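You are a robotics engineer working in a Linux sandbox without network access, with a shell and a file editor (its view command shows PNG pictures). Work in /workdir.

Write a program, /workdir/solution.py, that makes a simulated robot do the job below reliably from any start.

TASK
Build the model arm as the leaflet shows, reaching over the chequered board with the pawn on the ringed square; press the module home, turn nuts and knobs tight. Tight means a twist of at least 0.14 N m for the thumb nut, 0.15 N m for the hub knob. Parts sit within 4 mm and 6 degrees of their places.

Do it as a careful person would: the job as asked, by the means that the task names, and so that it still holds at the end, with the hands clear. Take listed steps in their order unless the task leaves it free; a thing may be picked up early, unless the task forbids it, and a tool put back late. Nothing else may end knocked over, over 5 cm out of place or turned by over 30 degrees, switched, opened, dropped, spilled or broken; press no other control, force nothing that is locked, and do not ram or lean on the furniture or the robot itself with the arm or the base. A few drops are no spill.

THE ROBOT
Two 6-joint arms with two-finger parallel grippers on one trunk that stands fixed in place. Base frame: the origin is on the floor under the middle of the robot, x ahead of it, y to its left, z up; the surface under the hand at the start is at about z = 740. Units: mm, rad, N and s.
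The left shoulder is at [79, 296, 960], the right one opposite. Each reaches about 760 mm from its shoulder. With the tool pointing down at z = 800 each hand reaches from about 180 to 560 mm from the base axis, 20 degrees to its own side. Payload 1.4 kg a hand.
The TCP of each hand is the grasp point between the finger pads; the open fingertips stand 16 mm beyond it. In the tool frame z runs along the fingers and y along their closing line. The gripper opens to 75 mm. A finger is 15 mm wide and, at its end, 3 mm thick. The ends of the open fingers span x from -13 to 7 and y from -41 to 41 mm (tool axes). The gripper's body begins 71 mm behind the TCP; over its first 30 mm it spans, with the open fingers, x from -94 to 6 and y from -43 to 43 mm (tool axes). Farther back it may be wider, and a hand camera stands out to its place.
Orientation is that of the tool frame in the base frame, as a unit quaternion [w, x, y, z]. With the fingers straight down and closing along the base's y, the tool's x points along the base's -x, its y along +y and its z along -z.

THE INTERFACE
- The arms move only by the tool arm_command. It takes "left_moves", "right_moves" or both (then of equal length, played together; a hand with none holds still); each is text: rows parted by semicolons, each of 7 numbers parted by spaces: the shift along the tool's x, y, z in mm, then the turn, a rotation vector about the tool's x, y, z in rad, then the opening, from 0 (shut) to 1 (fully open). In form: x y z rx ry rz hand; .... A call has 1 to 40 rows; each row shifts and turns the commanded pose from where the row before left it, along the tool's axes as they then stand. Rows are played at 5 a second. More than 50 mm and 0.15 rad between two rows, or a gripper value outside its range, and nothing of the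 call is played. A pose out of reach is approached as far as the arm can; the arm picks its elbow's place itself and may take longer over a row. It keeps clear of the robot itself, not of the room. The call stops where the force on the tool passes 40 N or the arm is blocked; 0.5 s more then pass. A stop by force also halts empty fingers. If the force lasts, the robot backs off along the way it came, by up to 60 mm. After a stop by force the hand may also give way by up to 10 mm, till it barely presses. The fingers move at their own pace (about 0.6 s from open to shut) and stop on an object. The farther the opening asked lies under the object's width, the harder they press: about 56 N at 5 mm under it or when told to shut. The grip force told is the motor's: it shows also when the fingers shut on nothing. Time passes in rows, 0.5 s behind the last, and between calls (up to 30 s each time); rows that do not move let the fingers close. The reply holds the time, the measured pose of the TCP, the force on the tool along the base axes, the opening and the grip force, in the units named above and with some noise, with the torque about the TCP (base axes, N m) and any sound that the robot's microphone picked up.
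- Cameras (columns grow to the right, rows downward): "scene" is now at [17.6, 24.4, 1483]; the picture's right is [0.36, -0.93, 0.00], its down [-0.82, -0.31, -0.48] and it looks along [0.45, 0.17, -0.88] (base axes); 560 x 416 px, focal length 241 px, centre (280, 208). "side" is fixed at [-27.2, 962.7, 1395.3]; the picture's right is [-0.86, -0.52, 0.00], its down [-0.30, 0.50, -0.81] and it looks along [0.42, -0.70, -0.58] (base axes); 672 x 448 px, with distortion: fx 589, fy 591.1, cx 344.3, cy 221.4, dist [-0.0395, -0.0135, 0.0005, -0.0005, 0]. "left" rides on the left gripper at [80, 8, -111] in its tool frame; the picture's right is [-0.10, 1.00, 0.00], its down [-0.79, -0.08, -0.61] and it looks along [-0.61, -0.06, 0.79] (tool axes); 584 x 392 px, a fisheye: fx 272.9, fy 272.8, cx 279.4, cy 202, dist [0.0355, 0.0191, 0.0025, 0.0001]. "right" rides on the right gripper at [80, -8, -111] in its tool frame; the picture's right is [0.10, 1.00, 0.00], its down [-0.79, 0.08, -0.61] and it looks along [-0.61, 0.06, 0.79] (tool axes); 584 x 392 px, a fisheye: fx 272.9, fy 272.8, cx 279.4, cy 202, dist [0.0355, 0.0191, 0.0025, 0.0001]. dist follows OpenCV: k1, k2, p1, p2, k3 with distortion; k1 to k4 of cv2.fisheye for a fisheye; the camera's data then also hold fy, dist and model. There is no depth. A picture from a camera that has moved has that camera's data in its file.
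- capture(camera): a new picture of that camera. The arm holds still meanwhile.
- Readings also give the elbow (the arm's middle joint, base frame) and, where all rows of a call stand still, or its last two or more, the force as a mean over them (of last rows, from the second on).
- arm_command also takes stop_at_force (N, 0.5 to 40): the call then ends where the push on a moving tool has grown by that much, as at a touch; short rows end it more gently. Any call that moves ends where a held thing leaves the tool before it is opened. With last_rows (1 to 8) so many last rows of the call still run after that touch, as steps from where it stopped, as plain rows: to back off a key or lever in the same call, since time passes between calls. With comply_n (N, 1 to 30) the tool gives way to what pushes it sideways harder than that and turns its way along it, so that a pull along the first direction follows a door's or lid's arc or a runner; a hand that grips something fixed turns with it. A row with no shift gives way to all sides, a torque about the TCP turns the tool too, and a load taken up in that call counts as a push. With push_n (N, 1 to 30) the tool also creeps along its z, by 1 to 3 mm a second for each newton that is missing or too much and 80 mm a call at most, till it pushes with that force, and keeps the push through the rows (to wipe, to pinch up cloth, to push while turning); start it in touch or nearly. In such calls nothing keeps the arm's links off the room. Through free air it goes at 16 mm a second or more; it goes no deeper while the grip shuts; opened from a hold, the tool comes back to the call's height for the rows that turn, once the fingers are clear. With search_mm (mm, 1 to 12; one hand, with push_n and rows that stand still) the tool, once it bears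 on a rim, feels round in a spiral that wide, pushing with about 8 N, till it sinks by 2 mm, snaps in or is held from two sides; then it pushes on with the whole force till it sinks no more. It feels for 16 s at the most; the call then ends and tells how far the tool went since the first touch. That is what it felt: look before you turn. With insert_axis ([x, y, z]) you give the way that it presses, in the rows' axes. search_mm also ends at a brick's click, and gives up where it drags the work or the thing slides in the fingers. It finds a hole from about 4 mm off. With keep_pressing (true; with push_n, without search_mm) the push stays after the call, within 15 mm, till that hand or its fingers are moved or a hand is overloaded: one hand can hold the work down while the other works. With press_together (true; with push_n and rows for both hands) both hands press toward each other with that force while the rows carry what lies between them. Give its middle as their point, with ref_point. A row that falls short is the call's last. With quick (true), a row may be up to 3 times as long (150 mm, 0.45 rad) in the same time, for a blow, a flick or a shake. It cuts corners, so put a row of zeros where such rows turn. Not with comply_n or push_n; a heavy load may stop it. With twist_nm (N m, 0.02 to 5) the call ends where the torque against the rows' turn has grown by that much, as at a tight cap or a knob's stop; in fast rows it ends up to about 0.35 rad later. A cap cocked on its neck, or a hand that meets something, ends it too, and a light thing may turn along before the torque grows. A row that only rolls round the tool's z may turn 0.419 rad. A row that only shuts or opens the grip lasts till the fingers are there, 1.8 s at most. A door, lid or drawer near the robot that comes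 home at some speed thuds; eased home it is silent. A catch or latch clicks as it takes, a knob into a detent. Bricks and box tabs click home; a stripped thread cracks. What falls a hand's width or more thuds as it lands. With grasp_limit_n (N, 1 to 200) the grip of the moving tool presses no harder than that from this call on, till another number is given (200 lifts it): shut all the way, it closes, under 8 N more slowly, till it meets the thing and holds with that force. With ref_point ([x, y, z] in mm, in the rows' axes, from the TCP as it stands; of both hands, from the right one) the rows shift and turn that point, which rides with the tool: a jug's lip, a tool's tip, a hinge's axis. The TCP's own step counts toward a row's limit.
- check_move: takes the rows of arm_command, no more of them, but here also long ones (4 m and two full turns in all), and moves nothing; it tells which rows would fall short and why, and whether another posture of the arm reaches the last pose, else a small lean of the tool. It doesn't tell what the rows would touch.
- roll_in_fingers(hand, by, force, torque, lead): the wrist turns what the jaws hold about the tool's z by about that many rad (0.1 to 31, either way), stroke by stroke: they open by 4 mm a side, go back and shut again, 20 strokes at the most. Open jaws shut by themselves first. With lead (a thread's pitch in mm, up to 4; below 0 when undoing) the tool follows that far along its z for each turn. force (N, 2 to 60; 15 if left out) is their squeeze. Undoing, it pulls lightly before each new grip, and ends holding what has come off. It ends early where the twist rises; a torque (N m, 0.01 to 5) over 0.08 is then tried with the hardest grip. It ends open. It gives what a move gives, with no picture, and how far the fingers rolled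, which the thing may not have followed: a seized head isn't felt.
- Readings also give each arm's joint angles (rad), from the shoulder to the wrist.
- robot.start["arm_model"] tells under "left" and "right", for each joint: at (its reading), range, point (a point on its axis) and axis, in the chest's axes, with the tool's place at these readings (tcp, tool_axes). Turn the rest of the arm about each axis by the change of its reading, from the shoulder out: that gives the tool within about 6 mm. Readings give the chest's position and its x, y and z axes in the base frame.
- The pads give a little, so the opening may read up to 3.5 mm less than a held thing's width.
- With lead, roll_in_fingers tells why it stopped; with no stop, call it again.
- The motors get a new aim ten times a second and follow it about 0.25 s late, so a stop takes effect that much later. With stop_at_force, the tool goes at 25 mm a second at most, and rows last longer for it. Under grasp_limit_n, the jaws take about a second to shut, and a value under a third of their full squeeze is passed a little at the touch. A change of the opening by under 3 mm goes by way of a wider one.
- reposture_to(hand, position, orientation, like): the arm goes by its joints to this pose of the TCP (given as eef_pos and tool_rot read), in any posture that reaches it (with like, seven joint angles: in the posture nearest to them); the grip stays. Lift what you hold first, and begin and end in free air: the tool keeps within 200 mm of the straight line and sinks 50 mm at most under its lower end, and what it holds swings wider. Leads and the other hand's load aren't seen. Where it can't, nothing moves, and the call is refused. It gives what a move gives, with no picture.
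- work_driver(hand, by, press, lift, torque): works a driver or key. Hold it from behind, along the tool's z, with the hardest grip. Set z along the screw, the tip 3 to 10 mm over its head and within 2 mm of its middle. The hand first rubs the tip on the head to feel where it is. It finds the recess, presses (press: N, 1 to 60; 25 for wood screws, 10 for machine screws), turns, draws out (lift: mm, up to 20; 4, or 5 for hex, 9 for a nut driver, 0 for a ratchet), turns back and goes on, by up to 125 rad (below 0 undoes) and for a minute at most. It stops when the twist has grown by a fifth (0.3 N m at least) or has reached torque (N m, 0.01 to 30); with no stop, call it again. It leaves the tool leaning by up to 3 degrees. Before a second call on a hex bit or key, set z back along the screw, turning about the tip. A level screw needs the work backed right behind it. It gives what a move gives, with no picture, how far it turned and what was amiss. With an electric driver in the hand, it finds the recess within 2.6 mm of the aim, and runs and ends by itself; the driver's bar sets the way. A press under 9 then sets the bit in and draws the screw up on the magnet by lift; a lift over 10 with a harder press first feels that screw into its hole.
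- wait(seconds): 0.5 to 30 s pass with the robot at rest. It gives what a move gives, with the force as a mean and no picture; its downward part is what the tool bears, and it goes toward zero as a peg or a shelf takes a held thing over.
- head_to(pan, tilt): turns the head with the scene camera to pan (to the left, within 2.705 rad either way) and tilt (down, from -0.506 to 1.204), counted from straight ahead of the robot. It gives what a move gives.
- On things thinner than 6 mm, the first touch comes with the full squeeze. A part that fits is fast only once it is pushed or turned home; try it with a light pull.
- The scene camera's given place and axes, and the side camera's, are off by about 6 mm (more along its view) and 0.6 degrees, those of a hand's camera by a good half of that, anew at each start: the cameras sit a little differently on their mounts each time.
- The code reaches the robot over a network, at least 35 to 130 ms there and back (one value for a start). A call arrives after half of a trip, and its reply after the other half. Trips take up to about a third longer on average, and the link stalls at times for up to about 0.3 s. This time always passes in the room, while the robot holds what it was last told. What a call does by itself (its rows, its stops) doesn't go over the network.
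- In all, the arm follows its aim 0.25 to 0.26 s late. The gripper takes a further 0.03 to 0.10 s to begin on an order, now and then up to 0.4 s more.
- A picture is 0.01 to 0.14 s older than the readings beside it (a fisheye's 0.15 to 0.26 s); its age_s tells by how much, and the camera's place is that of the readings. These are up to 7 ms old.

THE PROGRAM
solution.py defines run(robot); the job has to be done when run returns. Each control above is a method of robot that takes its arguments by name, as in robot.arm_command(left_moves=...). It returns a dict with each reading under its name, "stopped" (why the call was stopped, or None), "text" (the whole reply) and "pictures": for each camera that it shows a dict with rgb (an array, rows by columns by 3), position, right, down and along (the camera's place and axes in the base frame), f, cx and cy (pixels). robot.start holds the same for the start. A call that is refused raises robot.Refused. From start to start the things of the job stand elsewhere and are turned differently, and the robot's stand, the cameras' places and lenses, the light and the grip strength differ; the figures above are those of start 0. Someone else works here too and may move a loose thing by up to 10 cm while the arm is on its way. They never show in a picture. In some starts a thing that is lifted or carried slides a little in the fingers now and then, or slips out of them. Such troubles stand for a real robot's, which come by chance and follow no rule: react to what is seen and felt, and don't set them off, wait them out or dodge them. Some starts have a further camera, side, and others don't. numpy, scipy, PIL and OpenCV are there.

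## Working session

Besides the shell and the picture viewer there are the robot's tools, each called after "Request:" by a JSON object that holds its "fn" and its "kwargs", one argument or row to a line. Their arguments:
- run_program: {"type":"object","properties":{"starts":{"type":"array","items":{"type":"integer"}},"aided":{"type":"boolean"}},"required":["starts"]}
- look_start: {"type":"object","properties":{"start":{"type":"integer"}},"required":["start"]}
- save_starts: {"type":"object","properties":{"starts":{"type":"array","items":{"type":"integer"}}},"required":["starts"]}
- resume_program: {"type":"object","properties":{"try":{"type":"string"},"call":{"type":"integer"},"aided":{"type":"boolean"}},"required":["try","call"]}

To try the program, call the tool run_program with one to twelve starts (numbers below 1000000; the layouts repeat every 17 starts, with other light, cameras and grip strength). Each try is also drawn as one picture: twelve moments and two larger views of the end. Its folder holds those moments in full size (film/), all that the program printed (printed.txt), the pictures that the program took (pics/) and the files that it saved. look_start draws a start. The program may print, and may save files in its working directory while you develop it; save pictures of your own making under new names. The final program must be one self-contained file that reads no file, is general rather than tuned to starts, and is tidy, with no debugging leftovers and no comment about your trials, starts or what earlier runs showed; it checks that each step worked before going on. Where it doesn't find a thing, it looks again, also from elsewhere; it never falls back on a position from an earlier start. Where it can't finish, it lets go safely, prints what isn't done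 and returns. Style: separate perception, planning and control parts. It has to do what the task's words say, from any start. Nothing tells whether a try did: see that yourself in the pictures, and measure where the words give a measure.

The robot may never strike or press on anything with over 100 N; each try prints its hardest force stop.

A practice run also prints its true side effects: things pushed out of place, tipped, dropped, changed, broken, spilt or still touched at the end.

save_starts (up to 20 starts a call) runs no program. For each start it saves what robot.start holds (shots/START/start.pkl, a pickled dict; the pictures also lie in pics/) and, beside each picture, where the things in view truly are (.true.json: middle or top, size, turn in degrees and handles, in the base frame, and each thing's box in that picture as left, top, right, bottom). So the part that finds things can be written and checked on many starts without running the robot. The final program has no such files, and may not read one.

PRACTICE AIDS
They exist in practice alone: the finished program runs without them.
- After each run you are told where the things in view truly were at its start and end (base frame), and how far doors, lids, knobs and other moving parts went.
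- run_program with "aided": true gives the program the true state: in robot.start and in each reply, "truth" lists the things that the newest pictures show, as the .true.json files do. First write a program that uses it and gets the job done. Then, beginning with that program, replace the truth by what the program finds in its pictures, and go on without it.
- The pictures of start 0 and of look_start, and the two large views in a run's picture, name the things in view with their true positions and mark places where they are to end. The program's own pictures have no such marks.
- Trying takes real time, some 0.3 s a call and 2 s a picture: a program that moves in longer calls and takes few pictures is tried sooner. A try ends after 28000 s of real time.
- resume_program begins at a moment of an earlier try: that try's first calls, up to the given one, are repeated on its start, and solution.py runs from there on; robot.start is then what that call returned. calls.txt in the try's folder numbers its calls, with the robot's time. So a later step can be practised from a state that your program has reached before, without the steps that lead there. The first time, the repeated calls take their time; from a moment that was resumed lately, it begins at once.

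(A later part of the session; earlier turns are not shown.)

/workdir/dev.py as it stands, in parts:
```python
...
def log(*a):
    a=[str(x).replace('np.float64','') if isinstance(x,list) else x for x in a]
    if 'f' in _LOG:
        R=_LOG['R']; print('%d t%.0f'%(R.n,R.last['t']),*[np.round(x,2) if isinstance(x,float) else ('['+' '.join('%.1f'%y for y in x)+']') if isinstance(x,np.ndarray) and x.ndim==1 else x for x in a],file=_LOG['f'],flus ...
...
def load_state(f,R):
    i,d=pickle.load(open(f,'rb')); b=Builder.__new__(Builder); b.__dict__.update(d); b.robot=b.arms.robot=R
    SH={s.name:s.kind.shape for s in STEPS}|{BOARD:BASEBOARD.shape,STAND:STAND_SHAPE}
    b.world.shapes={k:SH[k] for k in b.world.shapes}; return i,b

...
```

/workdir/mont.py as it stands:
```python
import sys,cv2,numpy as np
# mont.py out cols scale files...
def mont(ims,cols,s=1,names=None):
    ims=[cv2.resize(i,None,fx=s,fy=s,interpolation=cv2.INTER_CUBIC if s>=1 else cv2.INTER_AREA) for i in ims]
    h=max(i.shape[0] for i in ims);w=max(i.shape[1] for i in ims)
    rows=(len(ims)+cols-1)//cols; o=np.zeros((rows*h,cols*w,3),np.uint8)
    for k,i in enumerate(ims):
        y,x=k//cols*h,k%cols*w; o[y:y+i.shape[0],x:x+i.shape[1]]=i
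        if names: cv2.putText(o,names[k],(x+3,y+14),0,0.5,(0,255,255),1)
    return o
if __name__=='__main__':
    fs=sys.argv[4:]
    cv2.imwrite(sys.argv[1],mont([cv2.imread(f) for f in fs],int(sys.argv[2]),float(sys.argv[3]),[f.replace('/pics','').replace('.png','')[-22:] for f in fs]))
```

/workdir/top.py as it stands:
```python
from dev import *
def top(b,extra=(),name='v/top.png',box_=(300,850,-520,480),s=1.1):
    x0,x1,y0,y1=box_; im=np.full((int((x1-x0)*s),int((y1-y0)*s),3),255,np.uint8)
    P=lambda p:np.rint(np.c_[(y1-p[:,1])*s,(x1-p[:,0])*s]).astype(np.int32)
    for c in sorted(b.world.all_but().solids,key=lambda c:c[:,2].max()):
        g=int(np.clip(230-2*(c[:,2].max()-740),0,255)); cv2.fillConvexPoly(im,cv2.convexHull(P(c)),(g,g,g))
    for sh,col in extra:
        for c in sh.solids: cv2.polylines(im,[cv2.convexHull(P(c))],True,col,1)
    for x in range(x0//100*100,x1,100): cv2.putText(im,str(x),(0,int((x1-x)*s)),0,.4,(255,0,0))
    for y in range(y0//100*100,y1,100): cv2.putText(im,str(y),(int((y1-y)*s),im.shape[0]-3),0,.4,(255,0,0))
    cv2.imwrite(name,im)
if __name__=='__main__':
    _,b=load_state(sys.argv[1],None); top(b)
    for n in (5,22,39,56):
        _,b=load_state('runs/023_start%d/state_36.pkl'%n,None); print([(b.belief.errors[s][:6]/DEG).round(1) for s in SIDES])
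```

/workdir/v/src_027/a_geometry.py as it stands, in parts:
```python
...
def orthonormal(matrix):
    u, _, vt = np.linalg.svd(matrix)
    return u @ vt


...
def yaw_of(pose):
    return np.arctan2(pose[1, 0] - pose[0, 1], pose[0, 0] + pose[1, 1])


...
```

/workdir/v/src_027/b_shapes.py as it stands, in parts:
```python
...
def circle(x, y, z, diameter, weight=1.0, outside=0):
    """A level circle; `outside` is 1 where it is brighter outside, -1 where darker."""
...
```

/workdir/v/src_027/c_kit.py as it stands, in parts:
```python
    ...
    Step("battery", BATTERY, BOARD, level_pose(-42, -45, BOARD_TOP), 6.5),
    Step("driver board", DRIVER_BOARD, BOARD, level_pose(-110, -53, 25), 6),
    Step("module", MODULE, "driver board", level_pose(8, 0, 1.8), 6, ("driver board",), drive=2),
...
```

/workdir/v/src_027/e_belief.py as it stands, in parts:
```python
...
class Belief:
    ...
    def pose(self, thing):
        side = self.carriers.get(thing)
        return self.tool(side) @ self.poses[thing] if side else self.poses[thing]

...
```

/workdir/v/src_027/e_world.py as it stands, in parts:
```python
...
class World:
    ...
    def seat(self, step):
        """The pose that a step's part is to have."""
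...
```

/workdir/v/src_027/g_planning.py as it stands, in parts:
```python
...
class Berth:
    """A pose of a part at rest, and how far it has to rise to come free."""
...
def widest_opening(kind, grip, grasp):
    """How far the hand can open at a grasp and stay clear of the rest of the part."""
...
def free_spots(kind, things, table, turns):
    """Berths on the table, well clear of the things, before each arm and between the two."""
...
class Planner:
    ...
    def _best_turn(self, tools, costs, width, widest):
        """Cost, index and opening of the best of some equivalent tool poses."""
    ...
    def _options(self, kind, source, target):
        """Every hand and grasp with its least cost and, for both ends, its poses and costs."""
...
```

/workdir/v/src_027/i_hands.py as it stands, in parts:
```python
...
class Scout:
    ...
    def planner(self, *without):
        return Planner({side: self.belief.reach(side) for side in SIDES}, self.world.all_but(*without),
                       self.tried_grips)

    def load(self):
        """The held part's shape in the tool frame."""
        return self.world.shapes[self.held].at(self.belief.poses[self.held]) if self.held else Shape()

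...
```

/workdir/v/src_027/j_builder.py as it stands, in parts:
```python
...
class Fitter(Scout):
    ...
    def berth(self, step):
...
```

View /workdir/v/top.png

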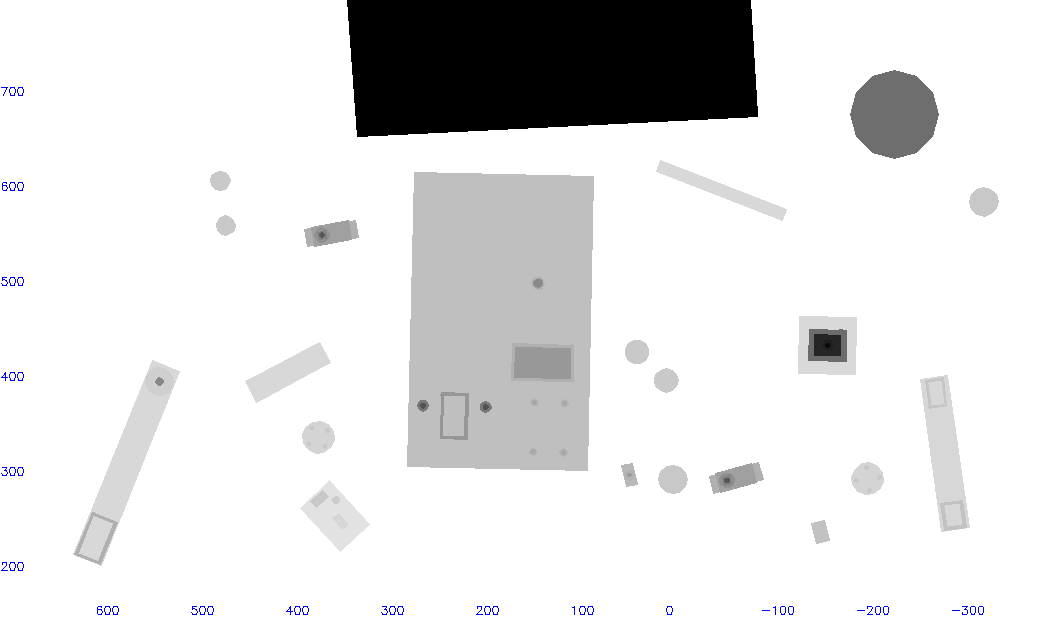

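```bash
cd /workdir; cat > t72.py <<'EOF'
from top import *
_,b=load_state('runs/027_start35/state_107.pkl',None)
step=STEP_OF['driver board']; k=step.kind; P=b.planner(step.name); src=b.berth(step); tgt=Berth(b.world.seat(step),step.entry)
for nm,be in (('src',src),('tgt',tgt)):
    o=sorted(P._options(k,be,None),key=lambda o:o[0])
    print(nm,len(o))
    for least,side,grip,held,picks,pc,_,_ in o:
        w=widest_opening(k,grip,held[0])
        print('  ',round(least,2),side,grip.x,grip.across,'lean',round(np.arcsin(-held[0][2,0])/DEG),'yaw',round(yaw_of(held[0])/DEG),w,P._best_turn(picks,pc,grip.width,w))
sp=list(free_spots(k,P.things,b.world.table,1))
print([(*s.pose[:2,3].round(),round(yaw_of(s.pose)/DEG)) for s in sp].__str__().replace('np.float64',''))
EOF
python t72.py
```

```text
src 53
   0.0 left 8 y lean 0 yaw 0 75.0 (inf, 0, None)
   0.07 left 8 y lean 8 yaw 180 75.0 (inf, 0, None)
   0.16 left 8 y lean -12 yaw 180 0 (inf, 0, None)
   0.2 left -24.5 y lean 0 yaw 0 75.0 (inf, 0, None)
   0.27 left -24.5 y lean 8 yaw 180 75.0 (inf, 0, None)
   0.28 left 8 y lean 16 yaw 180 75.0 (inf, 0, None)
   0.3 left 8 x lean 0 yaw 0 0 (inf, 0, None)
   0.3 left 8 x lean 0 yaw 0 23.0 (inf, 0, None)
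   0.3 left -24.5 x lean 0 yaw 0 0 (inf, 0, None)
   0.3 left -24.5 x lean 0 yaw 0 0 (inf, 0, None)
   0.36 left -24.5 y lean -12 yaw 180 0 (inf, 0, None)
   0.37 left 8 x lean 8 yaw 90 0 (inf, 0, None)
   0.37 left -24.5 x lean 8 yaw 90 0 (inf, 0, None)
   0.46 left 8 x lean -12 yaw 90 0 (inf, 0, None)
   0.46 left 8 x lean -12 yaw -90 23.0 (inf, 0, None)
   0.46 left -24.5 x lean -12 yaw 90 0 (inf, 0, None)
   0.46 left -24.5 x lean -12 yaw -90 0 (inf, 0, None)
   0.48 left -24.5 y lean 16 yaw 180 75.0 (inf, 0, None)
   0.58 left 8 x lean 16 yaw 90 0 (inf, 0, None)
   0.58 left -24.5 x lean 16 yaw 90 0 (inf, 0, None)
   0.64 left 8 y lean -24 yaw 180 0 (inf, 0, None)
   0.66 left -24.5 x lean 8 yaw -90 75.0 (inf, 0, None)
   0.68 left 8 y lean 24 yaw 180 75.0 (inf, 0, None)
   0.84 left -24.5 y lean -24 yaw 180 0 (inf, 0, None)
   0.84 left -24.5 y lean 24 yaw 180 75.0 (inf, 0, None)
   0.94 left 8 x lean -24 yaw 90 0 (inf, 0, None)
   0.94 left 8 x lean 24 yaw 90 23.0 (inf, 0, None)
   0.94 left 8 x lean -24 yaw -90 23.0 (inf, 0, None)
   0.94 left -24.5 x lean -24 yaw 90 0 (inf, 0, None)
   0.94 left -24.5 x lean 24 yaw 90 0 (inf, 0, None)
   0.94 left -24.5 x lean -24 yaw -90 0 (inf, 0, None)
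   1.18 left 8 x lean 8 yaw -90 23.0 (inf, 0, None)
   1.21 left 8 y lean -33 yaw 180 0 (inf, 0, None)
   1.41 left -24.5 y lean -33 yaw 180 0 (inf, 0, None)
   1.43 left 8 x lean 32 yaw 90 23.0 (inf, 0, None)
   1.43 left -24.5 x lean 32 yaw 90 0 (inf, 0, None)
   1.51 left 8 x lean -33 yaw 90 0 (inf, 0, None)
   1.51 left 8 x lean -33 yaw -90 23.0 (inf, 0, None)
   1.51 left -24.5 x lean -33 yaw 90 0 (inf, 0, None)
   1.51 left -24.5 x lean -33 yaw -90 0 (inf, 0, None)
   1.52 left -24.5 y lean 32 yaw 180 0 (inf, 0, None)
   1.82 left 8 x lean 37 yaw 90 28.0 (inf, 0, None)
   1.82 left -24.5 x lean 37 yaw 90 75.0 (inf, 0, None)
   2.04 left 8 y lean 32 yaw 180 75.0 (inf, 0, None)
   2.16 left 8 x lean 41 yaw 90 75.0 (inf, 0, None)
   2.16 left -24.5 x lean 41 yaw 90 75.0 (inf, 0, None)
   2.46 left -24.5 y lean 37 yaw 180 0 (inf, 0, None)
   2.54 left 8 x lean 45 yaw 90 75.0 (inf, 0, None)
   2.54 left -24.5 x lean 45 yaw 90 75.0 (inf, 0, None)
   3.07 left 8 x lean 50 yaw 90 75.0 (inf, 0, None)
   3.07 left -24.5 x lean 50 yaw 90 75.0 (inf, 0, None)
   3.77 left -24.5 x lean 56 yaw 90 75.0 (inf, 0, None)
   3.79 left 8 x lean 56 yaw 90 75.0 (inf, 0, None)
tgt 100
   0.0 left 8 y lean 0 yaw 0 75.0 (np.float64(3.1862494440119024e-08), np.int64(0), 28.0)
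   0.07 left 8 y lean 8 yaw 0 75.0 (np.float64(0.02655757603467331), np.int64(0), 28.0)
   0.16 left 8 y lean -12 yaw 0 75.0 (np.float64(0.05988670680110784), np.int64(0), 28.0)
   0.2 left -24.5 y lean 0 yaw 0 0 (inf, 0, None)
   0.27 left -24.5 y lean 8 yaw 0 0 (inf, 0, None)
   0.27 right -24.5 y lean 8 yaw 0 0 (inf, 0, None)
   0.28 left 8 y lean 16 yaw 0 75.0 (np.float64(0.1063007155100521), np.int64(0), 28.0)
   0.28 right 8 y lean 16 yaw 0 75.0 (np.float64(0.1063007155100521), np.int64(0), 28.0)
   0.3 left 8 x lean 0 yaw 0 23.0 (np.float64(0.40000003186249444), np.int64(0), 23.0)
   0.3 left -24.5 x lean 0 yaw 0 0 (inf, 0, None)
   0.36 left -24.5 y lean -12 yaw 0 0 (inf, 0, None)
   0.37 left 8 x lean 8 yaw -90 23.0 (np.float64(0.42654649984465165), np.int64(0), 23.0)
   0.37 left -24.5 x lean 8 yaw -90 75.0 (np.float64(0.026546499844651617), np.int64(0), 29.0)
   0.37 right -24.5 x lean 8 yaw 90 0 (inf, 0, None)
   0.46 left 8 x lean -12 yaw 90 0 (inf, 0, None)
   0.46 left -24.5 x lean -12 yaw 90 0 (inf, 0, None)
   0.46 left 8 x lean -12 yaw -90 23.0 (np.float64(0.45990332129363426), np.int64(0), 23.0)
   0.46 left -24.5 x lean -12 yaw -90 0 (inf, 0, None)
   0.48 left -24.5 y lean 16 yaw 0 0 (inf, 0, None)
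   0.48 right -24.5 y lean 16 yaw 0 0 (inf, 0, None)
   0.58 left 8 x lean 16 yaw -90 23.0 (np.float64(0.5062785632414318), np.int64(0), 23.0)
   0.58 left -24.5 x lean 16 yaw -90 75.0 (np.float64(0.10627856324143178), np.int64(0), 29.0)
   0.58 right 8 x lean 16 yaw 90 0 (inf, 0, None)
   0.58 right -24.5 x lean 16 yaw 90 0 (inf, 0, None)
   0.64 left 8 y lean 24 yaw 0 75.0 (np.float64(0.23922945028232365), np.int64(0), 28.0)
   0.64 right 8 y lean 24 yaw 0 75.0 (np.float64(0.23922945028232365), np.int64(0), 28.0)
   0.64 left 8 y lean -24 yaw 0 75.0 (np.float64(0.23944097116501165), np.int64(0), 28.0)
   0.71 left 8 x lean 0 yaw 0 0 (inf, 0, None)
   0.72 right 8 y lean 8 yaw 0 75.0 (np.float64(0.27024811258785963), np.int64(0), 28.0)
   0.84 left -24.5 y lean 24 yaw 0 0 (inf, 0, None)
   0.84 right -24.5 y lean 24 yaw 0 0 (inf, 0, None)
   0.84 left -24.5 y lean -24 yaw 0 0 (inf, 0, None)
   0.89 right -24.5 y lean 0 yaw 0 0 (inf, 0, None)
   0.94 left 8 x lean -24 yaw 90 0 (inf, 0, None)
   0.94 left 8 x lean 24 yaw -90 23.0 (np.float64(0.6391962220491842), np.int64(0), 23.0)
   0.94 left -24.5 x lean -24 yaw 90 0 (inf, 0, None)
   0.94 left -24.5 x lean 24 yaw -90 0 (inf, 0, None)
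   0.94 left 8 x lean -24 yaw -90 23.0 (np.float64(0.7480178482372006), np.int64(0), 23.0)
   0.94 left -24.5 x lean -24 yaw -90 0 (inf, 0, None)
   0.94 right 8 x lean 24 yaw 90 23.0 (np.float64(0.6394742004036724), np.int64(0), 23.0)
   0.94 right -24.5 x lean 24 yaw 90 0 (inf, 0, None)
   1.06 left -24.5 x lean 0 yaw 0 0 (inf, 0, None)
   1.13 left 8 y lean 32 yaw 0 75.0 (np.float64(0.4253437803405704), np.int64(0), 28.0)
   1.13 right 8 y lean 32 yaw 0 75.0 (np.float64(0.4253437803405704), np.int64(0), 28.0)
   1.15 right -24.5 y lean -12 yaw 180 0 (inf, 0, None)
   1.24 right 8 x lean 8 yaw 90 0 (inf, 0, None)
   1.28 right -24.5 y lean -24 yaw 180 0 (inf, 0, None)
   1.33 left -24.5 y lean 32 yaw 0 75.0 (inf, 0, None)
   1.33 right -24.5 y lean 32 yaw 0 75.0 (inf, 0, None)
   1.43 left 8 x lean 32 yaw -90 0 (inf, 0, None)
   1.43 left -24.5 x lean 32 yaw -90 0 (inf, 0, None)
   1.44 right 8 x lean 32 yaw 90 23.0 (np.float64(0.8256701140675511), np.int64(0), 23.0)
   1.44 right -24.5 x lean 32 yaw 90 0 (inf, 0, None)
   1.51 left 8 x lean -33 yaw 90 0 (inf, 0, None)
   1.51 left -24.5 x lean -33 yaw 90 0 (inf, 0, None)
   1.51 left 8 x lean -33 yaw -90 23.0 (np.float64(1.1616174595658944), np.int64(0), 23.0)
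   1.51 left -24.5 x lean -33 yaw -90 0 (inf, 0, None)
   1.52 left 8 y lean 37 yaw 0 75.0 (np.float64(0.5686735467261914), np.int64(0), 28.0)
   1.52 right 8 y lean 37 yaw 0 75.0 (np.float64(0.5686735467261914), np.int64(0), 28.0)
   1.67 right -24.5 y lean -33 yaw 180 0 (inf, 0, None)
   1.69 left -24.5 y lean -33 yaw 0 0 (inf, 0, None)
   1.72 left -24.5 y lean 37 yaw 0 75.0 (inf, 0, None)
   1.72 right -24.5 y lean 37 yaw 0 75.0 (inf, 0, None)
   1.82 left 8 x lean 37 yaw -90 0 (inf, 0, None)
   1.82 left -24.5 x lean 37 yaw -90 0 (inf, 0, None)
   1.82 right 8 x lean 37 yaw 90 28.0 (np.float64(0.6690508702698708), np.int64(0), 28.0)
   1.82 right -24.5 x lean 37 yaw 90 75.0 (np.float64(0.5690508702698708), np.int64(0), 29.0)
   1.86 left 8 y lean 41 yaw 0 75.0 (np.float64(0.6982958085009832), np.int64(0), 28.0)
   1.86 right 8 y lean 41 yaw 0 75.0 (np.float64(0.6982958085009832), np.int64(0), 28.0)
   2.06 left -24.5 y lean 41 yaw 0 75.0 (inf, 0, None)
   2.06 right -24.5 y lean 41 yaw 0 75.0 (inf, 0, None)
   2.1 right 8 y lean -33 yaw 180 0 (inf, 0, None)
   2.16 left 8 x lean 41 yaw -90 0 (inf, 0, None)
   2.16 left -24.5 x lean 41 yaw -90 0 (inf, 0, None)
   2.16 right 8 x lean 41 yaw 90 75.0 (np.float64(0.6987139239347128), np.int64(0), 36.0)
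   2.16 right -24.5 x lean 41 yaw 90 75.0 (np.float64(0.6987139239347128), np.int64(0), 29.0)
   2.24 left 8 y lean 45 yaw 0 75.0 (np.float64(0.8412144690869011), np.int64(0), 28.0)
   2.24 right 8 y lean 45 yaw 0 75.0 (np.float64(0.8412144690869011), np.int64(0), 28.0)
   2.44 left -24.5 y lean 45 yaw 0 75.0 (inf, 0, None)
   2.44 right -24.5 y lean 45 yaw 0 75.0 (inf, 0, None)
   2.54 left 8 x lean 45 yaw -90 0 (inf, 0, None)
   2.54 left -24.5 x lean 45 yaw -90 0 (inf, 0, None)
   2.54 right 8 x lean 45 yaw 90 75.0 (np.float64(0.8416733764447079), np.int64(0), 36.0)
   2.54 right -24.5 x lean 45 yaw 90 75.0 (np.float64(0.8416733764447079), np.int64(0), 29.0)
   2.77 left 8 y lean 50 yaw 0 75.0 (np.float64(1.2195050777603975), np.int64(0), 28.0)
   2.77 right 8 y lean 50 yaw 0 75.0 (np.float64(1.2195050777603975), np.int64(0), 28.0)
   2.97 left -24.5 y lean 50 yaw 0 75.0 (inf, 0, None)
   2.97 right -24.5 y lean 50 yaw 0 75.0 (inf, 0, None)
   3.07 left 8 x lean 50 yaw -90 0 (inf, 0, None)
   3.07 left -24.5 x lean 50 yaw -90 0 (inf, 0, None)
   3.07 right 8 x lean 50 yaw 90 75.0 (np.float64(1.03907075295497), np.int64(0), 36.0)
   3.07 right -24.5 x lean 50 yaw 90 75.0 (np.float64(1.03907075295497), np.int64(0), 29.0)
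   3.47 left 8 y lean 56 yaw 0 0 (inf, 0, None)
   3.47 right 8 y lean 56 yaw 0 0 (inf, 0, None)
   3.67 left -24.5 y lean 56 yaw 0 75.0 (inf, 0, None)
   3.67 right -24.5 y lean 56 yaw 0 75.0 (inf, 0, None)
   3.77 left 8 x lean 56 yaw -90 0 (inf, 0, None)
   3.77 left -24.5 x lean 56 yaw -90 0 (inf, 0, None)
   3.78 right 8 x lean 56 yaw 90 75.0 (np.float64(1.3033714273741899), np.int64(0), 36.0)
   3.78 right -24.5 x lean 56 yaw 90 75.0 (inf, 0, None)
[((395.0), (-342.0), 0), ((358.0), (-52.0), 0), ((400.0), (-52.0), 0), ((380.0), (310.0), 0), ((412.0), (-340.0), 30), ((450.0), (322.0), 30), ((425.0), (-48.0), 30), ((360.0), (-60.0), 30), ((442.0), (-312.0), 60), ((440.0), (-40.0), 60), ((465.0), (325.0), 60), ((250.0), (60.0), 60), ((452.0), (-32.0), 90), ((470.0), (318.0), 90), ((240.0), (0.0), 90), ((368.0), (-220.0), 90), ((298.0), (325.0), 120), ((360.0), (-38.0), 120), ((368.0), (-215.0), 120), ((298.0), (325.0), 150), ((378.0), (-50.0), 150), ((355.0), (-38.0), 150), ((382.0), (-358.0), 150), ((395.0), (-342.0), 180), ((358.0), (-52.0), 180), ((400.0), (-52.0), 180), ((380.0), (310.0), 180), ((412.0), (-340.0), -150), ((450.0), (322.0), -150), ((425.0), (-48.0), -150), ((360.0), (-60.0), -150), ((442.0), (-312.0), -120), ((440.0), (-40.0), -120), ((465.0), (325.0), -120), ((250.0), (60.0), -120), ((452.0), (-32.0), -90), ((470.0), (318.0), -90), ((240.0), (0.0), -90), ((368.0), (-220.0), -90), ((298.0), (325.0), -60), ((360.0), (-38.0), -60), ((368.0), (-215.0), -60), ((298.0), (325.0), -30), ((378.0), (-50.0), -30), ((355.0), (-38.0), -30), ((382.0), (-358.0), -30)]
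```

View /workdir/runs/027_start35/film.png

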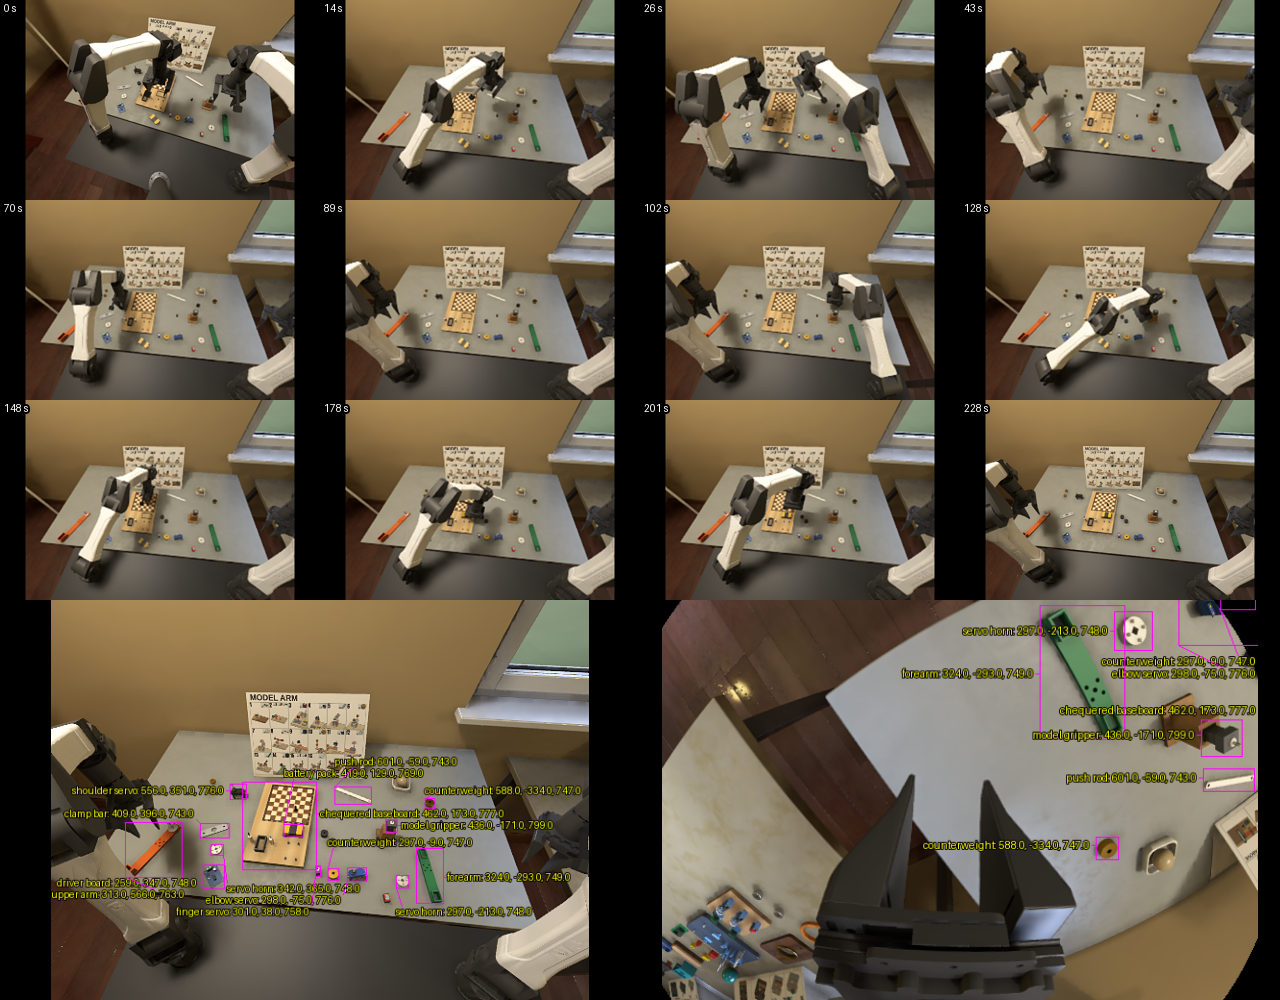

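```bash
cd /workdir; cat src/d_vision.py | sed -n 1,75p; ls shots | head -30; ls shots/*/pics | grep -c side
```

```text
# =============================================================================
# Perception: fitting shapes to pictures
# =============================================================================

EDGE_SIGMA = 0.6
EDGE_DIRECTIONS = 12
LENS_CIRCLE = 312


class View:
    """A picture, the pose of its camera and the things known to be in the way."""

    def __init__(self, picture, pose=None):
        self.image = picture["rgb"].astype(np.float32)
        self.focal = np.array([picture["f"], picture.get("fy", picture["f"])])
        self.centre = np.array([picture["cx"], picture["cy"]])
        self.fisheye = picture.get("model") == "fisheye"
        self.distortion = np.asarray(picture.get("dist", np.zeros(4)), float)
        axes = orthonormal(np.transpose([picture[key] for key in ("right", "down", "along")]))
        self.pose = make_pose(picture["position"], axes) if pose is None else pose
        self.hand = Shape()

    @property
    def eye(self):
        return self.pose[:3, 3]

    def project(self, points):
        local = (points - self.eye) @ self.pose[:3, :3]
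        if self.fisheye:
            across = norm(local[..., :2]) + 1e-9
            angle = np.arctan2(across, local[..., 2])
            scale = angle * np.polyval(np.r_[self.distortion[::-1], 1], angle ** 2) / across
        else:
            scale = 1 / np.maximum(local[..., 2], 1e-3)
        return self.centre + self.focal * local[..., :2] * scale[..., None]

    def pixel_rates(self, points):
        """Pixels per mm of each point's motion along the three axes, as N x 3 x 2."""
        return (self.project(points[:, None] + 0.01 * np.eye(3))
                - self.project(points)[:, None]) / 0.01

    def contains(self, pixels, border=4):
        size = np.array(self.image.shape[1::-1])
        inside = ((pixels > border) & (pixels < size - 1 - border)).all(-1)
        return inside & (norm(pixels - self.centre) < LENS_CIRCLE - border) if self.fisheye else inside

    def colours(self, pixels, interpolation=cv2.INTER_LINEAR):
        return cv2.remap(self.image, pixels.astype(np.float32), None, interpolation,
                         borderMode=cv2.BORDER_REPLICATE)

    def free_pixels(self, shape):
        """A mask of the picture that is 0 where the hand or a placed shape shows."""
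        mask = np.ones(self.image.shape[:2], np.uint8)
        for corners in self.hand.solids + shape.solids:
            points = np.linspace(corners[:, None], corners[None], 5).reshape(-1, 3)
            points = points[(points - self.eye) @ self.pose[:3, 2] > 0]
            if len(points):
                cv2.fillConvexPoly(mask, cv2.convexHull(self.project(points).astype(np.int32)), 0)
        return cv2.erode(mask, np.ones((5, 5)))

    @cached_property
    def grain(self):
        """The typical size of the colour slope where there is no edge."""
        smooth = cv2.GaussianBlur(self.image, (0, 0), 0.8)
        return 0.25 + 1.5 * np.percentile(norm(smooth[20:300, 62:-58] - smooth[20:300, 60:-60]) / 2, 35)

    @cached_property
    def detail(self):
        """How clearly (0 to 255) each pixel lies at something sharper than a shadow."""
        fine = norm(cv2.GaussianBlur(self.image, (0, 0), 1) - cv2.GaussianBlur(self.image, (0, 0), 2))
        noise = 0.15 + np.percentile(fine[20:300, 60:-60], 35)
        return (255 * (cv2.dilate(fine, np.ones((2, 2))) / (2.5 * noise) - 1).clip(0, 1)).astype(np.uint8)

    @cached_property
    def edge_maps(self):
0
1
10
11
12
13
14
15
16
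2
3
4
5
6
7
8
9
51
```

View /workdir/start0/pics/000_side.png

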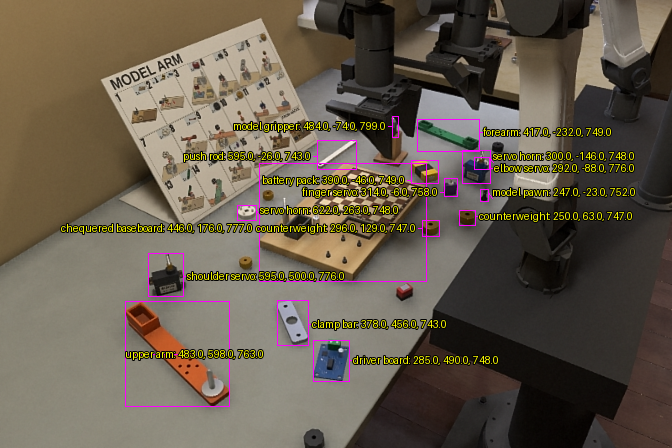

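```bash
cd /workdir; cat > t73.py <<'EOF'
from dev import *
from scipy.optimize import least_squares
ims=[]
for n in range(17):
    s=pickle.load(open('shots/%d/start.pkl'%n,'rb'))
    p=s['pictures'].get('side')
    if not p: continue
    A=orthonormal(np.transpose([p[k] for k in ('right','down','along')])); K=np.array([[p['f'],0,p['cx']],[0,p['fy'],p['cy']],[0,0,1]])
    proj=lambda X:cv2.projectPoints((np.array(X,float)-p['position'])@A,np.zeros(3),np.zeros(3),K,np.array(p['dist'],float))[0][:,0]
    if n==0:
        f=lambda v:(proj([(v[0],v[1],v[2]),(v[0],-v[1],v[2]),(v[3],v[1],v[2]),(v[0],v[1],v[4])])-[(433,316),(582,86),(622,405),(431,338)]).ravel()
        r=least_squares(f,[178,450,915,-100,860]); print(r.x,r.fun); v=r.x
    im=np.ascontiguousarray((255*(p['rgb']/255)**0.6).astype(np.uint8)[...,::-1])
    for a,b in (((v[0],v[1],v[2]),(v[0],-v[1],v[2])),((v[0],v[1],v[2]),(v[3],v[1],v[2])),((v[0],-v[1],v[2]),(v[3],-v[1],v[2])),((v[0],v[1],v[4]),(v[0],-v[1],v[4])),((v[0],v[1],v[4]),(v[3],v[1],v[4])),((v[0],-v[1],v[4]),(v[3],-v[1],v[4]))):
        for u in proj(np.linspace(a,b,15)):
            if np.abs(u).max()<2000: cv2.circle(im,tuple(int(x) for x in u),1,(0,255,0),-1)
    ims.append(im); print(n,np.round(p['position']),s['chest position'])
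cv2.imwrite('v/a.png',np.vstack([np.hstack(ims[0:2]),np.hstack(ims[2:4])]))
EOF
python t73.py
```

```text
[155.92 441.87 848.54 -84.08 818.54] [-2.17  5.51  3.1   2.03  2.25 -5.61 -2.15 -0.26]
0 [ -27.  963. 1395.] [0.0, -0.0, 959.8]
1 [ 577. -709. 1428.] [-0.2, 0.1, 960.0]
2 [ 539.  714. 1627.] [-0.1, 0.2, 959.9]
3 [-349. 1089. 1646.] [0.1, -0.1, 959.9]
4 [ 551.  913. 1542.] [0.2, -0.0, 960.2]
5 [ 296.  797. 1543.] [0.0, -0.1, 960.1]
6 [ 753. -505. 1575.] [0.1, -0.1, 959.9]
7 [ -33. -728. 1955.] [0.2, -0.1, 959.8]
8 [ 294.  906. 1489.] [-0.1, -0.1, 960.0]
9 [ 839. -539. 1710.] [0.1, -0.2, 960.1]
10 [ 688. -773. 1468.] [-0.1, 0.1, 960.0]
11 [  -3.  838. 1431.] [0.0, 0.2, 960.0]
12 [ 926. -715. 1822.] [-0.2, 0.0, 960.0]
13 [  63. 1199. 1581.] [-0.0, -0.0, 960.0]
14 [ 751.  799. 1564.] [-0.2, -0.1, 959.9]
15 [ 726.  976. 2314.] [0.1, -0.0, 960.1]
16 [  28.  957. 1404.] [0.1, -0.2, 960.1]
```

View /workdir/v/a.png

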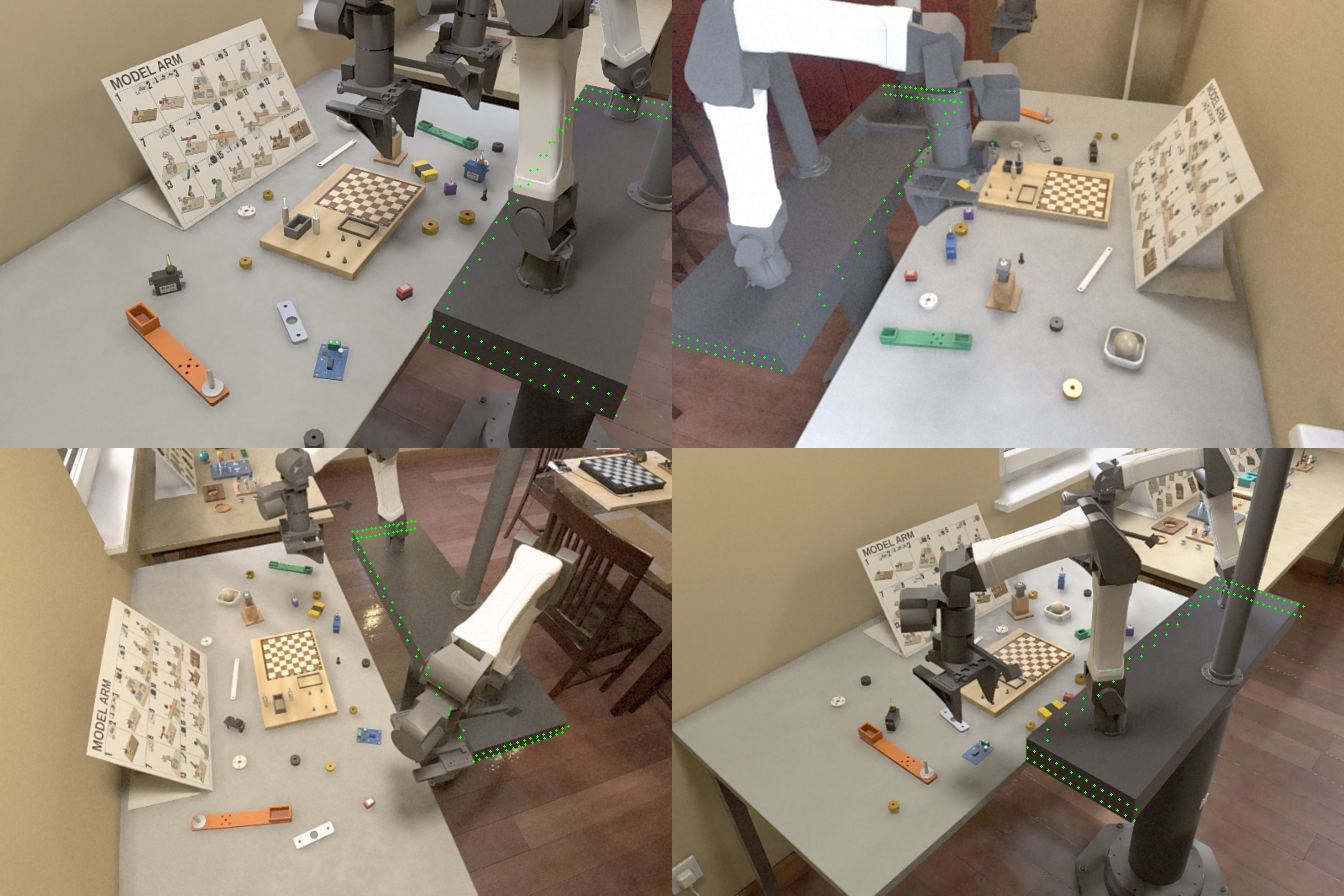

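```bash
cd /workdir; cat > t73.py <<'EOF'
from dev import *
from scipy.optimize import least_squares
P={n:pickle.load(open('shots/%d/start.pkl'%n,'rb'))['pictures']['side'] for n in range(17)}
def proj(n,X):
    p=P[n];A=orthonormal(np.transpose([p[k] for k in ('right','down','along')])); K=np.array([[p['f'],0,p['cx']],[0,p['fy'],p['cy']],[0,0,1]])
    return cv2.projectPoints((np.array(X,float)-p['position'])@A,np.zeros(3),np.zeros(3),K,np.array(p['dist'],float))[0][:,0]
M=[(0,'flt',433,312),(0,'flb',430,340),(0,'blt',626,385),(0,'blb',612,417),(0,'frt',583,87),(1,'frt',106,347),(1,'frb',118,373),(3,'flt',355,290),(3,'flb',357,309),(3,'blt',466,348),(3,'blb',461,373),(2,'frt',351,90),(2,'blt',566,278)]
pt=lambda v,c:(v[0] if c[0]=='f' else v[3], v[1] if c[1]=='l' else -v[1], v[2] if c[2]=='t' else v[4])
r=least_squares(lambda v:np.concatenate([proj(n,[pt(v,c)])[0]-(x,y) for n,c,x,y in M]),[178,450,915,-100,860]); v=r.x; print(v,r.fun.round())
ims=[]
for n in (6,9,10,14):
    im=np.ascontiguousarray((255*(P[n]['rgb']/255)**0.6).astype(np.uint8)[...,::-1])
    for a,b in (('flt','frt'),('flb','frb'),('flt','blt'),('frt','brt')):
        for u in proj(n,np.linspace(pt(v,a),pt(v,b),15)):
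            if np.abs(u).max()<2000: cv2.circle(im,tuple(int(x) for x in u),1,(0,255,0),-1)
    ims.append(im)
cv2.imwrite('v/a.png',np.vstack([np.hstack(ims[0:2]),np.hstack(ims[2:4])]))
EOF
python t73.py
```

```text
[159.65 430.72 857.9  -79.56 802.45] [-1. -2. -1. -0. -2.  1. -1. -1.  0. -1.  1.  3.  1. -2.  3.  2.  1.  3.  0.  5.  1.  0.  2. -7. -0. -5.]
```

View /workdir/v/a.png

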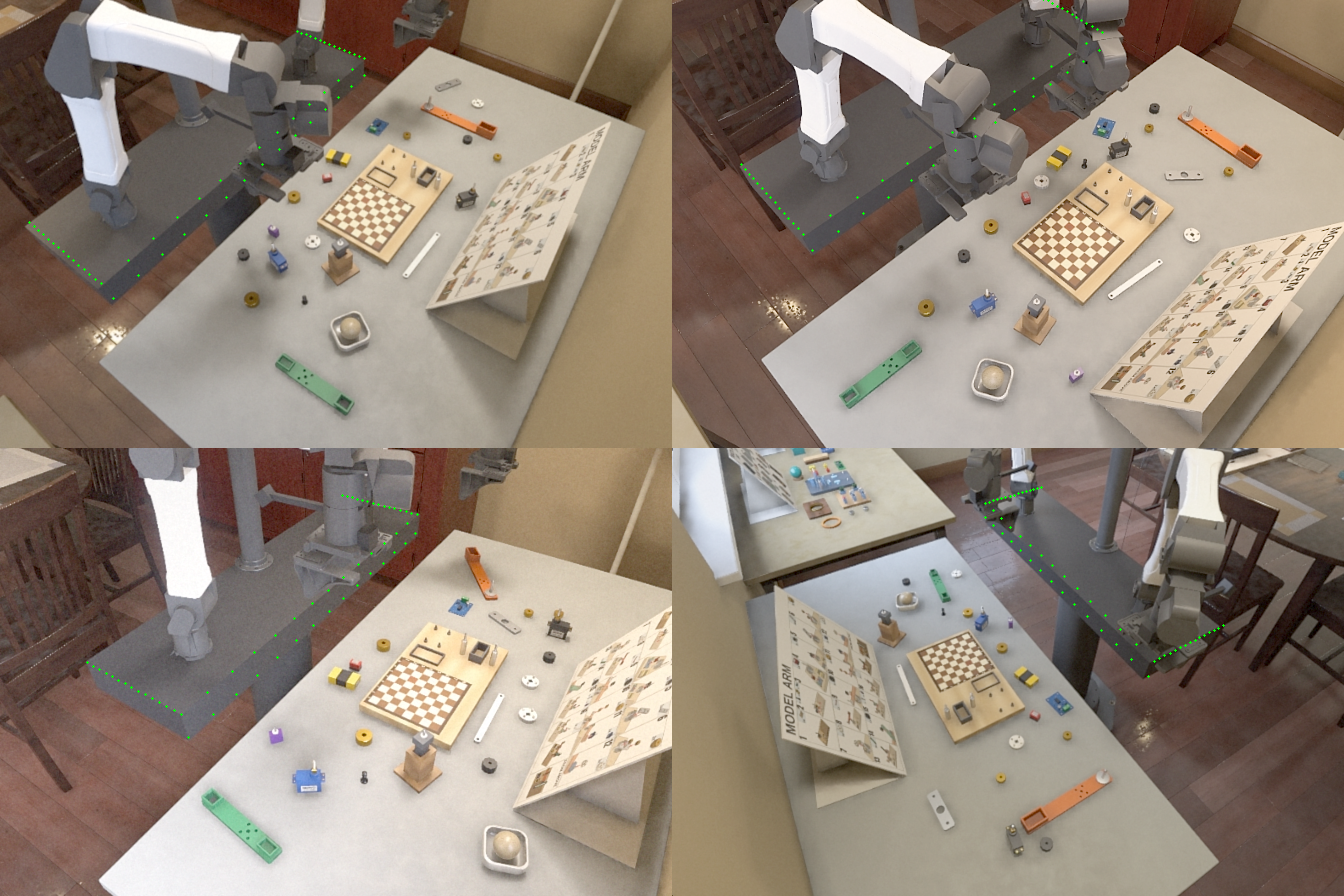

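```bash
cd /workdir; awk '$1>=1077 && $1<=1125' runs/027_start31/log.txt | cut -c1-175
```

```text
1077 t2078   see baseboard 0.91/0.91 n290 s4 [-0.8 1.0 0.1 0.1 0.1 0.0] 
1077 t2078   see forearm 0.73/0.74 n342 s1 [-0.2 0.2 -0.1 -0.1 0.1 0.3] 
1077 t2078  skew 0.33
1077 t2078    truth forearm err [-1.1 -0.8 0.3 -0.7] in board [39.0 38.0 143.0] yaw -89.0 tilt 0 board [537.0, 181.0] -90.0
1077 t2078  straighten upper arm 4.05 None
1077 t2078  straighten upper arm 4.05 None
1077 t2078 STATE 1077 17
1077 t2078 == model gripper  [('left', (3.7), (0, 0, 'y', 22, 78.5, 0.0, 0.0, 0.0), 56)]
1079 t2084   see baseboard 0.00/0.00 n0 s0 [0.0 0.0 0.0 0.0 0.0 0.0] 
1079 t2084   see stand 0.81/0.81 n163 s1 [-1.1 0.4 0.5 0.0 -0.1 -0.3] 
1079 t2084   see model gripper 0.63/0.65 n166 s1 [0.6 -0.7 -0.7 0.6 -0.0 -1.4] 
1080 t2086   descend [-0.1 1.1 7.6 0.1 0.3 0.2] 0.44
1081 t2087   descend [0.0 1.0 2.1 0.3 0.1 -0.1] -0.44
1082 t2088   descend [-0.5 0.5 -2.6 0.0 -0.2 0.2] -2.01
1083 t2089   shut 21.0 22
1086 t2096   see baseboard 0.00/0.00 n0 s0 [0.0 0.0 0.0 0.0 0.0 0.0] 
1086 t2096   see forearm 0.69/0.67 n168 s3 [0.1 0.3 0.1 0.1 -0.0 -0.3] 
1086 t2096   see model gripper 0.66/0.74 n138 s3 [0.4 0.2 0.5 0.2 0.5 -1.0] [4.8 0.5 0.8 0.6 0.4 -0.2]
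1086 t2096   UPSET model gripper
1086 t2096    truth model gripper err [4.1 0.3 1.6 -0.2] in board [42.0 -27.0 230.0] yaw 90.0 tilt 1 board [537.0, 181.0] -90.0
1088 t2099   line [-0.4 -0.5 6.5 -0.3 0.1 0.2] -1.82
1089 t2100   line [0.1 0.8 4.2 -0.0 -0.3 0.3] -0.92
1090 t2100   line [-0.6 1.2 2.1 0.0 -0.2 0.3] -0.56
1091 t2102   line [-0.9 -0.2 1.8 -0.2 -0.0 -0.1] -1.02
1092 t2102   line [-0.6 0.3 2.6 -0.2 -0.1 -0.1] -3.02
1093 t2103   feel r0.0 [1.6 -1.5 75.0 -0.3 -0.6 -0.1] 1.78 0.0 [0.0 0.0 0.0]
1094 t2106   feel r1.5 [-0.8 0.1 69.5 0.3 0.5 -1.1] -0.91 0.8 [-0.5 0.5 0.0]
1095 t2108   feel r0.0 [1.7 -1.2 61.6 -0.2 -0.2 -0.3] 1.94 0.0 [-0.7 0.2 0.0]
1096 t2108   feel r0.0 [3.2 -1.0 53.3 -0.1 -0.4 -0.2] 0.59 0.0 [0.4 -0.4 -0.0]
1097 t2110   feel r0.0 [4.3 -1.5 46.9 -0.1 -0.5 -0.2] 0.88 0.0 [1.7 -0.7 -0.0]
1098 t2112   feel r0.0 [0.9 -0.3 32.1 0.5 0.7 -0.2] -0.22 0.8 [2.9 -1.0 -0.0]
1099 t2113   feel r0.0 [4.0 -1.1 25.8 0.0 -0.2 -0.2] 1.52 0.0 [1.8 -0.7 -0.0]
1100 t2116   feel r1.5 [1.9 -0.9 20.0 0.6 0.5 -1.4] -0.53 0.8 [2.8 -0.9 -0.0]
1101 t2118   feel r0.0 [5.4 -1.9 13.2 0.1 -0.4 -0.4] 0.57 0.0 [2.5 -1.0 -0.0]
1105 t2123   see baseboard 0.14/0.14 n1 s0 [0.0 -0.0 0.0 -0.0 -0.0 0.0] 
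1105 t2123   see forearm 0.71/0.71 n251 s1 [-0.4 -0.3 0.5 0.2 -0.1 0.7] 
1105 t2123   see model gripper 0.80/0.76 n134 s1 [1.5 -0.5 -0.1 -0.1 0.2 -0.6] 
1105 t2123    truth model gripper err [4.7 0.1 1.4 -1.5] in board [40.0 -32.0 221.0] yaw 91.0 tilt 1 board [537.0, 181.0] -90.0
1106 t2124   line [-0.1 -0.3 9.4 -0.2 -0.2 -0.1] 1.03
1107 t2125   line [0.6 -0.2 7.8 -0.2 -0.4 -0.1] 0.84
1108 t2126   line [0.8 0.1 5.7 -0.3 -0.5 0.1] 0.92
1109 t2127   line [-0.7 1.0 0.5 0.2 0.4 0.1] 0.18
1110 t2128   feel r0.0 [1.4 0.2 71.2 -0.2 -0.3 0.2] 2.45 0.0 [0.0 0.0 0.0]
1111 t2130   feel r0.0 [1.7 -0.4 62.7 -0.2 -0.3 0.2] 0.93 0.0 [0.6 0.3 -0.0]
1112 t2131   feel r0.0 [3.3 -1.0 53.8 -0.2 -0.4 0.1] -0.21 0.0 [1.1 0.1 -0.0]
1113 t2133   feel r0.0 [3.4 -1.1 43.9 -0.3 -0.3 0.1] 0.22 0.0 [2.1 -0.3 -0.0]
1114 t2134   feel r0.0 [4.5 -1.4 33.5 -0.1 -0.2 0.2] -0.73 0.0 [2.7 -0.6 -0.0]
1118 t2139   see baseboard 0.30/0.32 n3 s0 [-0.0 0.1 -0.0 0.0 0.0 0.0] 
1118 t2139   see forearm 0.69/0.67 n205 s0 [0.1 0.7 0.1 0.0 -0.0 -0.0] 
1118 t2139   see model gripper 0.78/0.78 n110 s0 [0.7 -0.1 -0.1 -0.0 0.0 -0.0] 
1118 t2139    truth model gripper err [5.7 0.1 1.3 -0.9] in board [41.0 -35.0 221.0] yaw 92.0 tilt 1 board [537.0, 181.0] -90.0
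1119 t2140   line [2.2 -1.1 15.0 -0.2 -0.6 0.3] 0.63
1120 t2141   line [0.4 -0.6 7.2 -0.1 -0.3 -0.1] 0.77
1121 t2142   line [-0.4 -0.9 3.2 -0.2 -0.0 -0.3] 1.55
1122 t2143   line [-0.4 -0.3 1.3 -0.1 0.1 0.0] -0.32
1123 t2144   feel r0.0 [1.2 -0.6 70.4 -0.2 -0.2 0.1] -0.12 0.0 [0.0 0.0 0.0]
1124 t2146   feel r0.0 [1.2 -0.7 59.8 -0.2 -0.2 0.1] 0.86 0.0 [0.5 -0.1 -0.0]
1125 t2147   feel r0.0 [2.0 -0.8 49.5 -0.2 -0.1 0.1] 0.33 0.0 [0.8 -0.2 -0.0]
```

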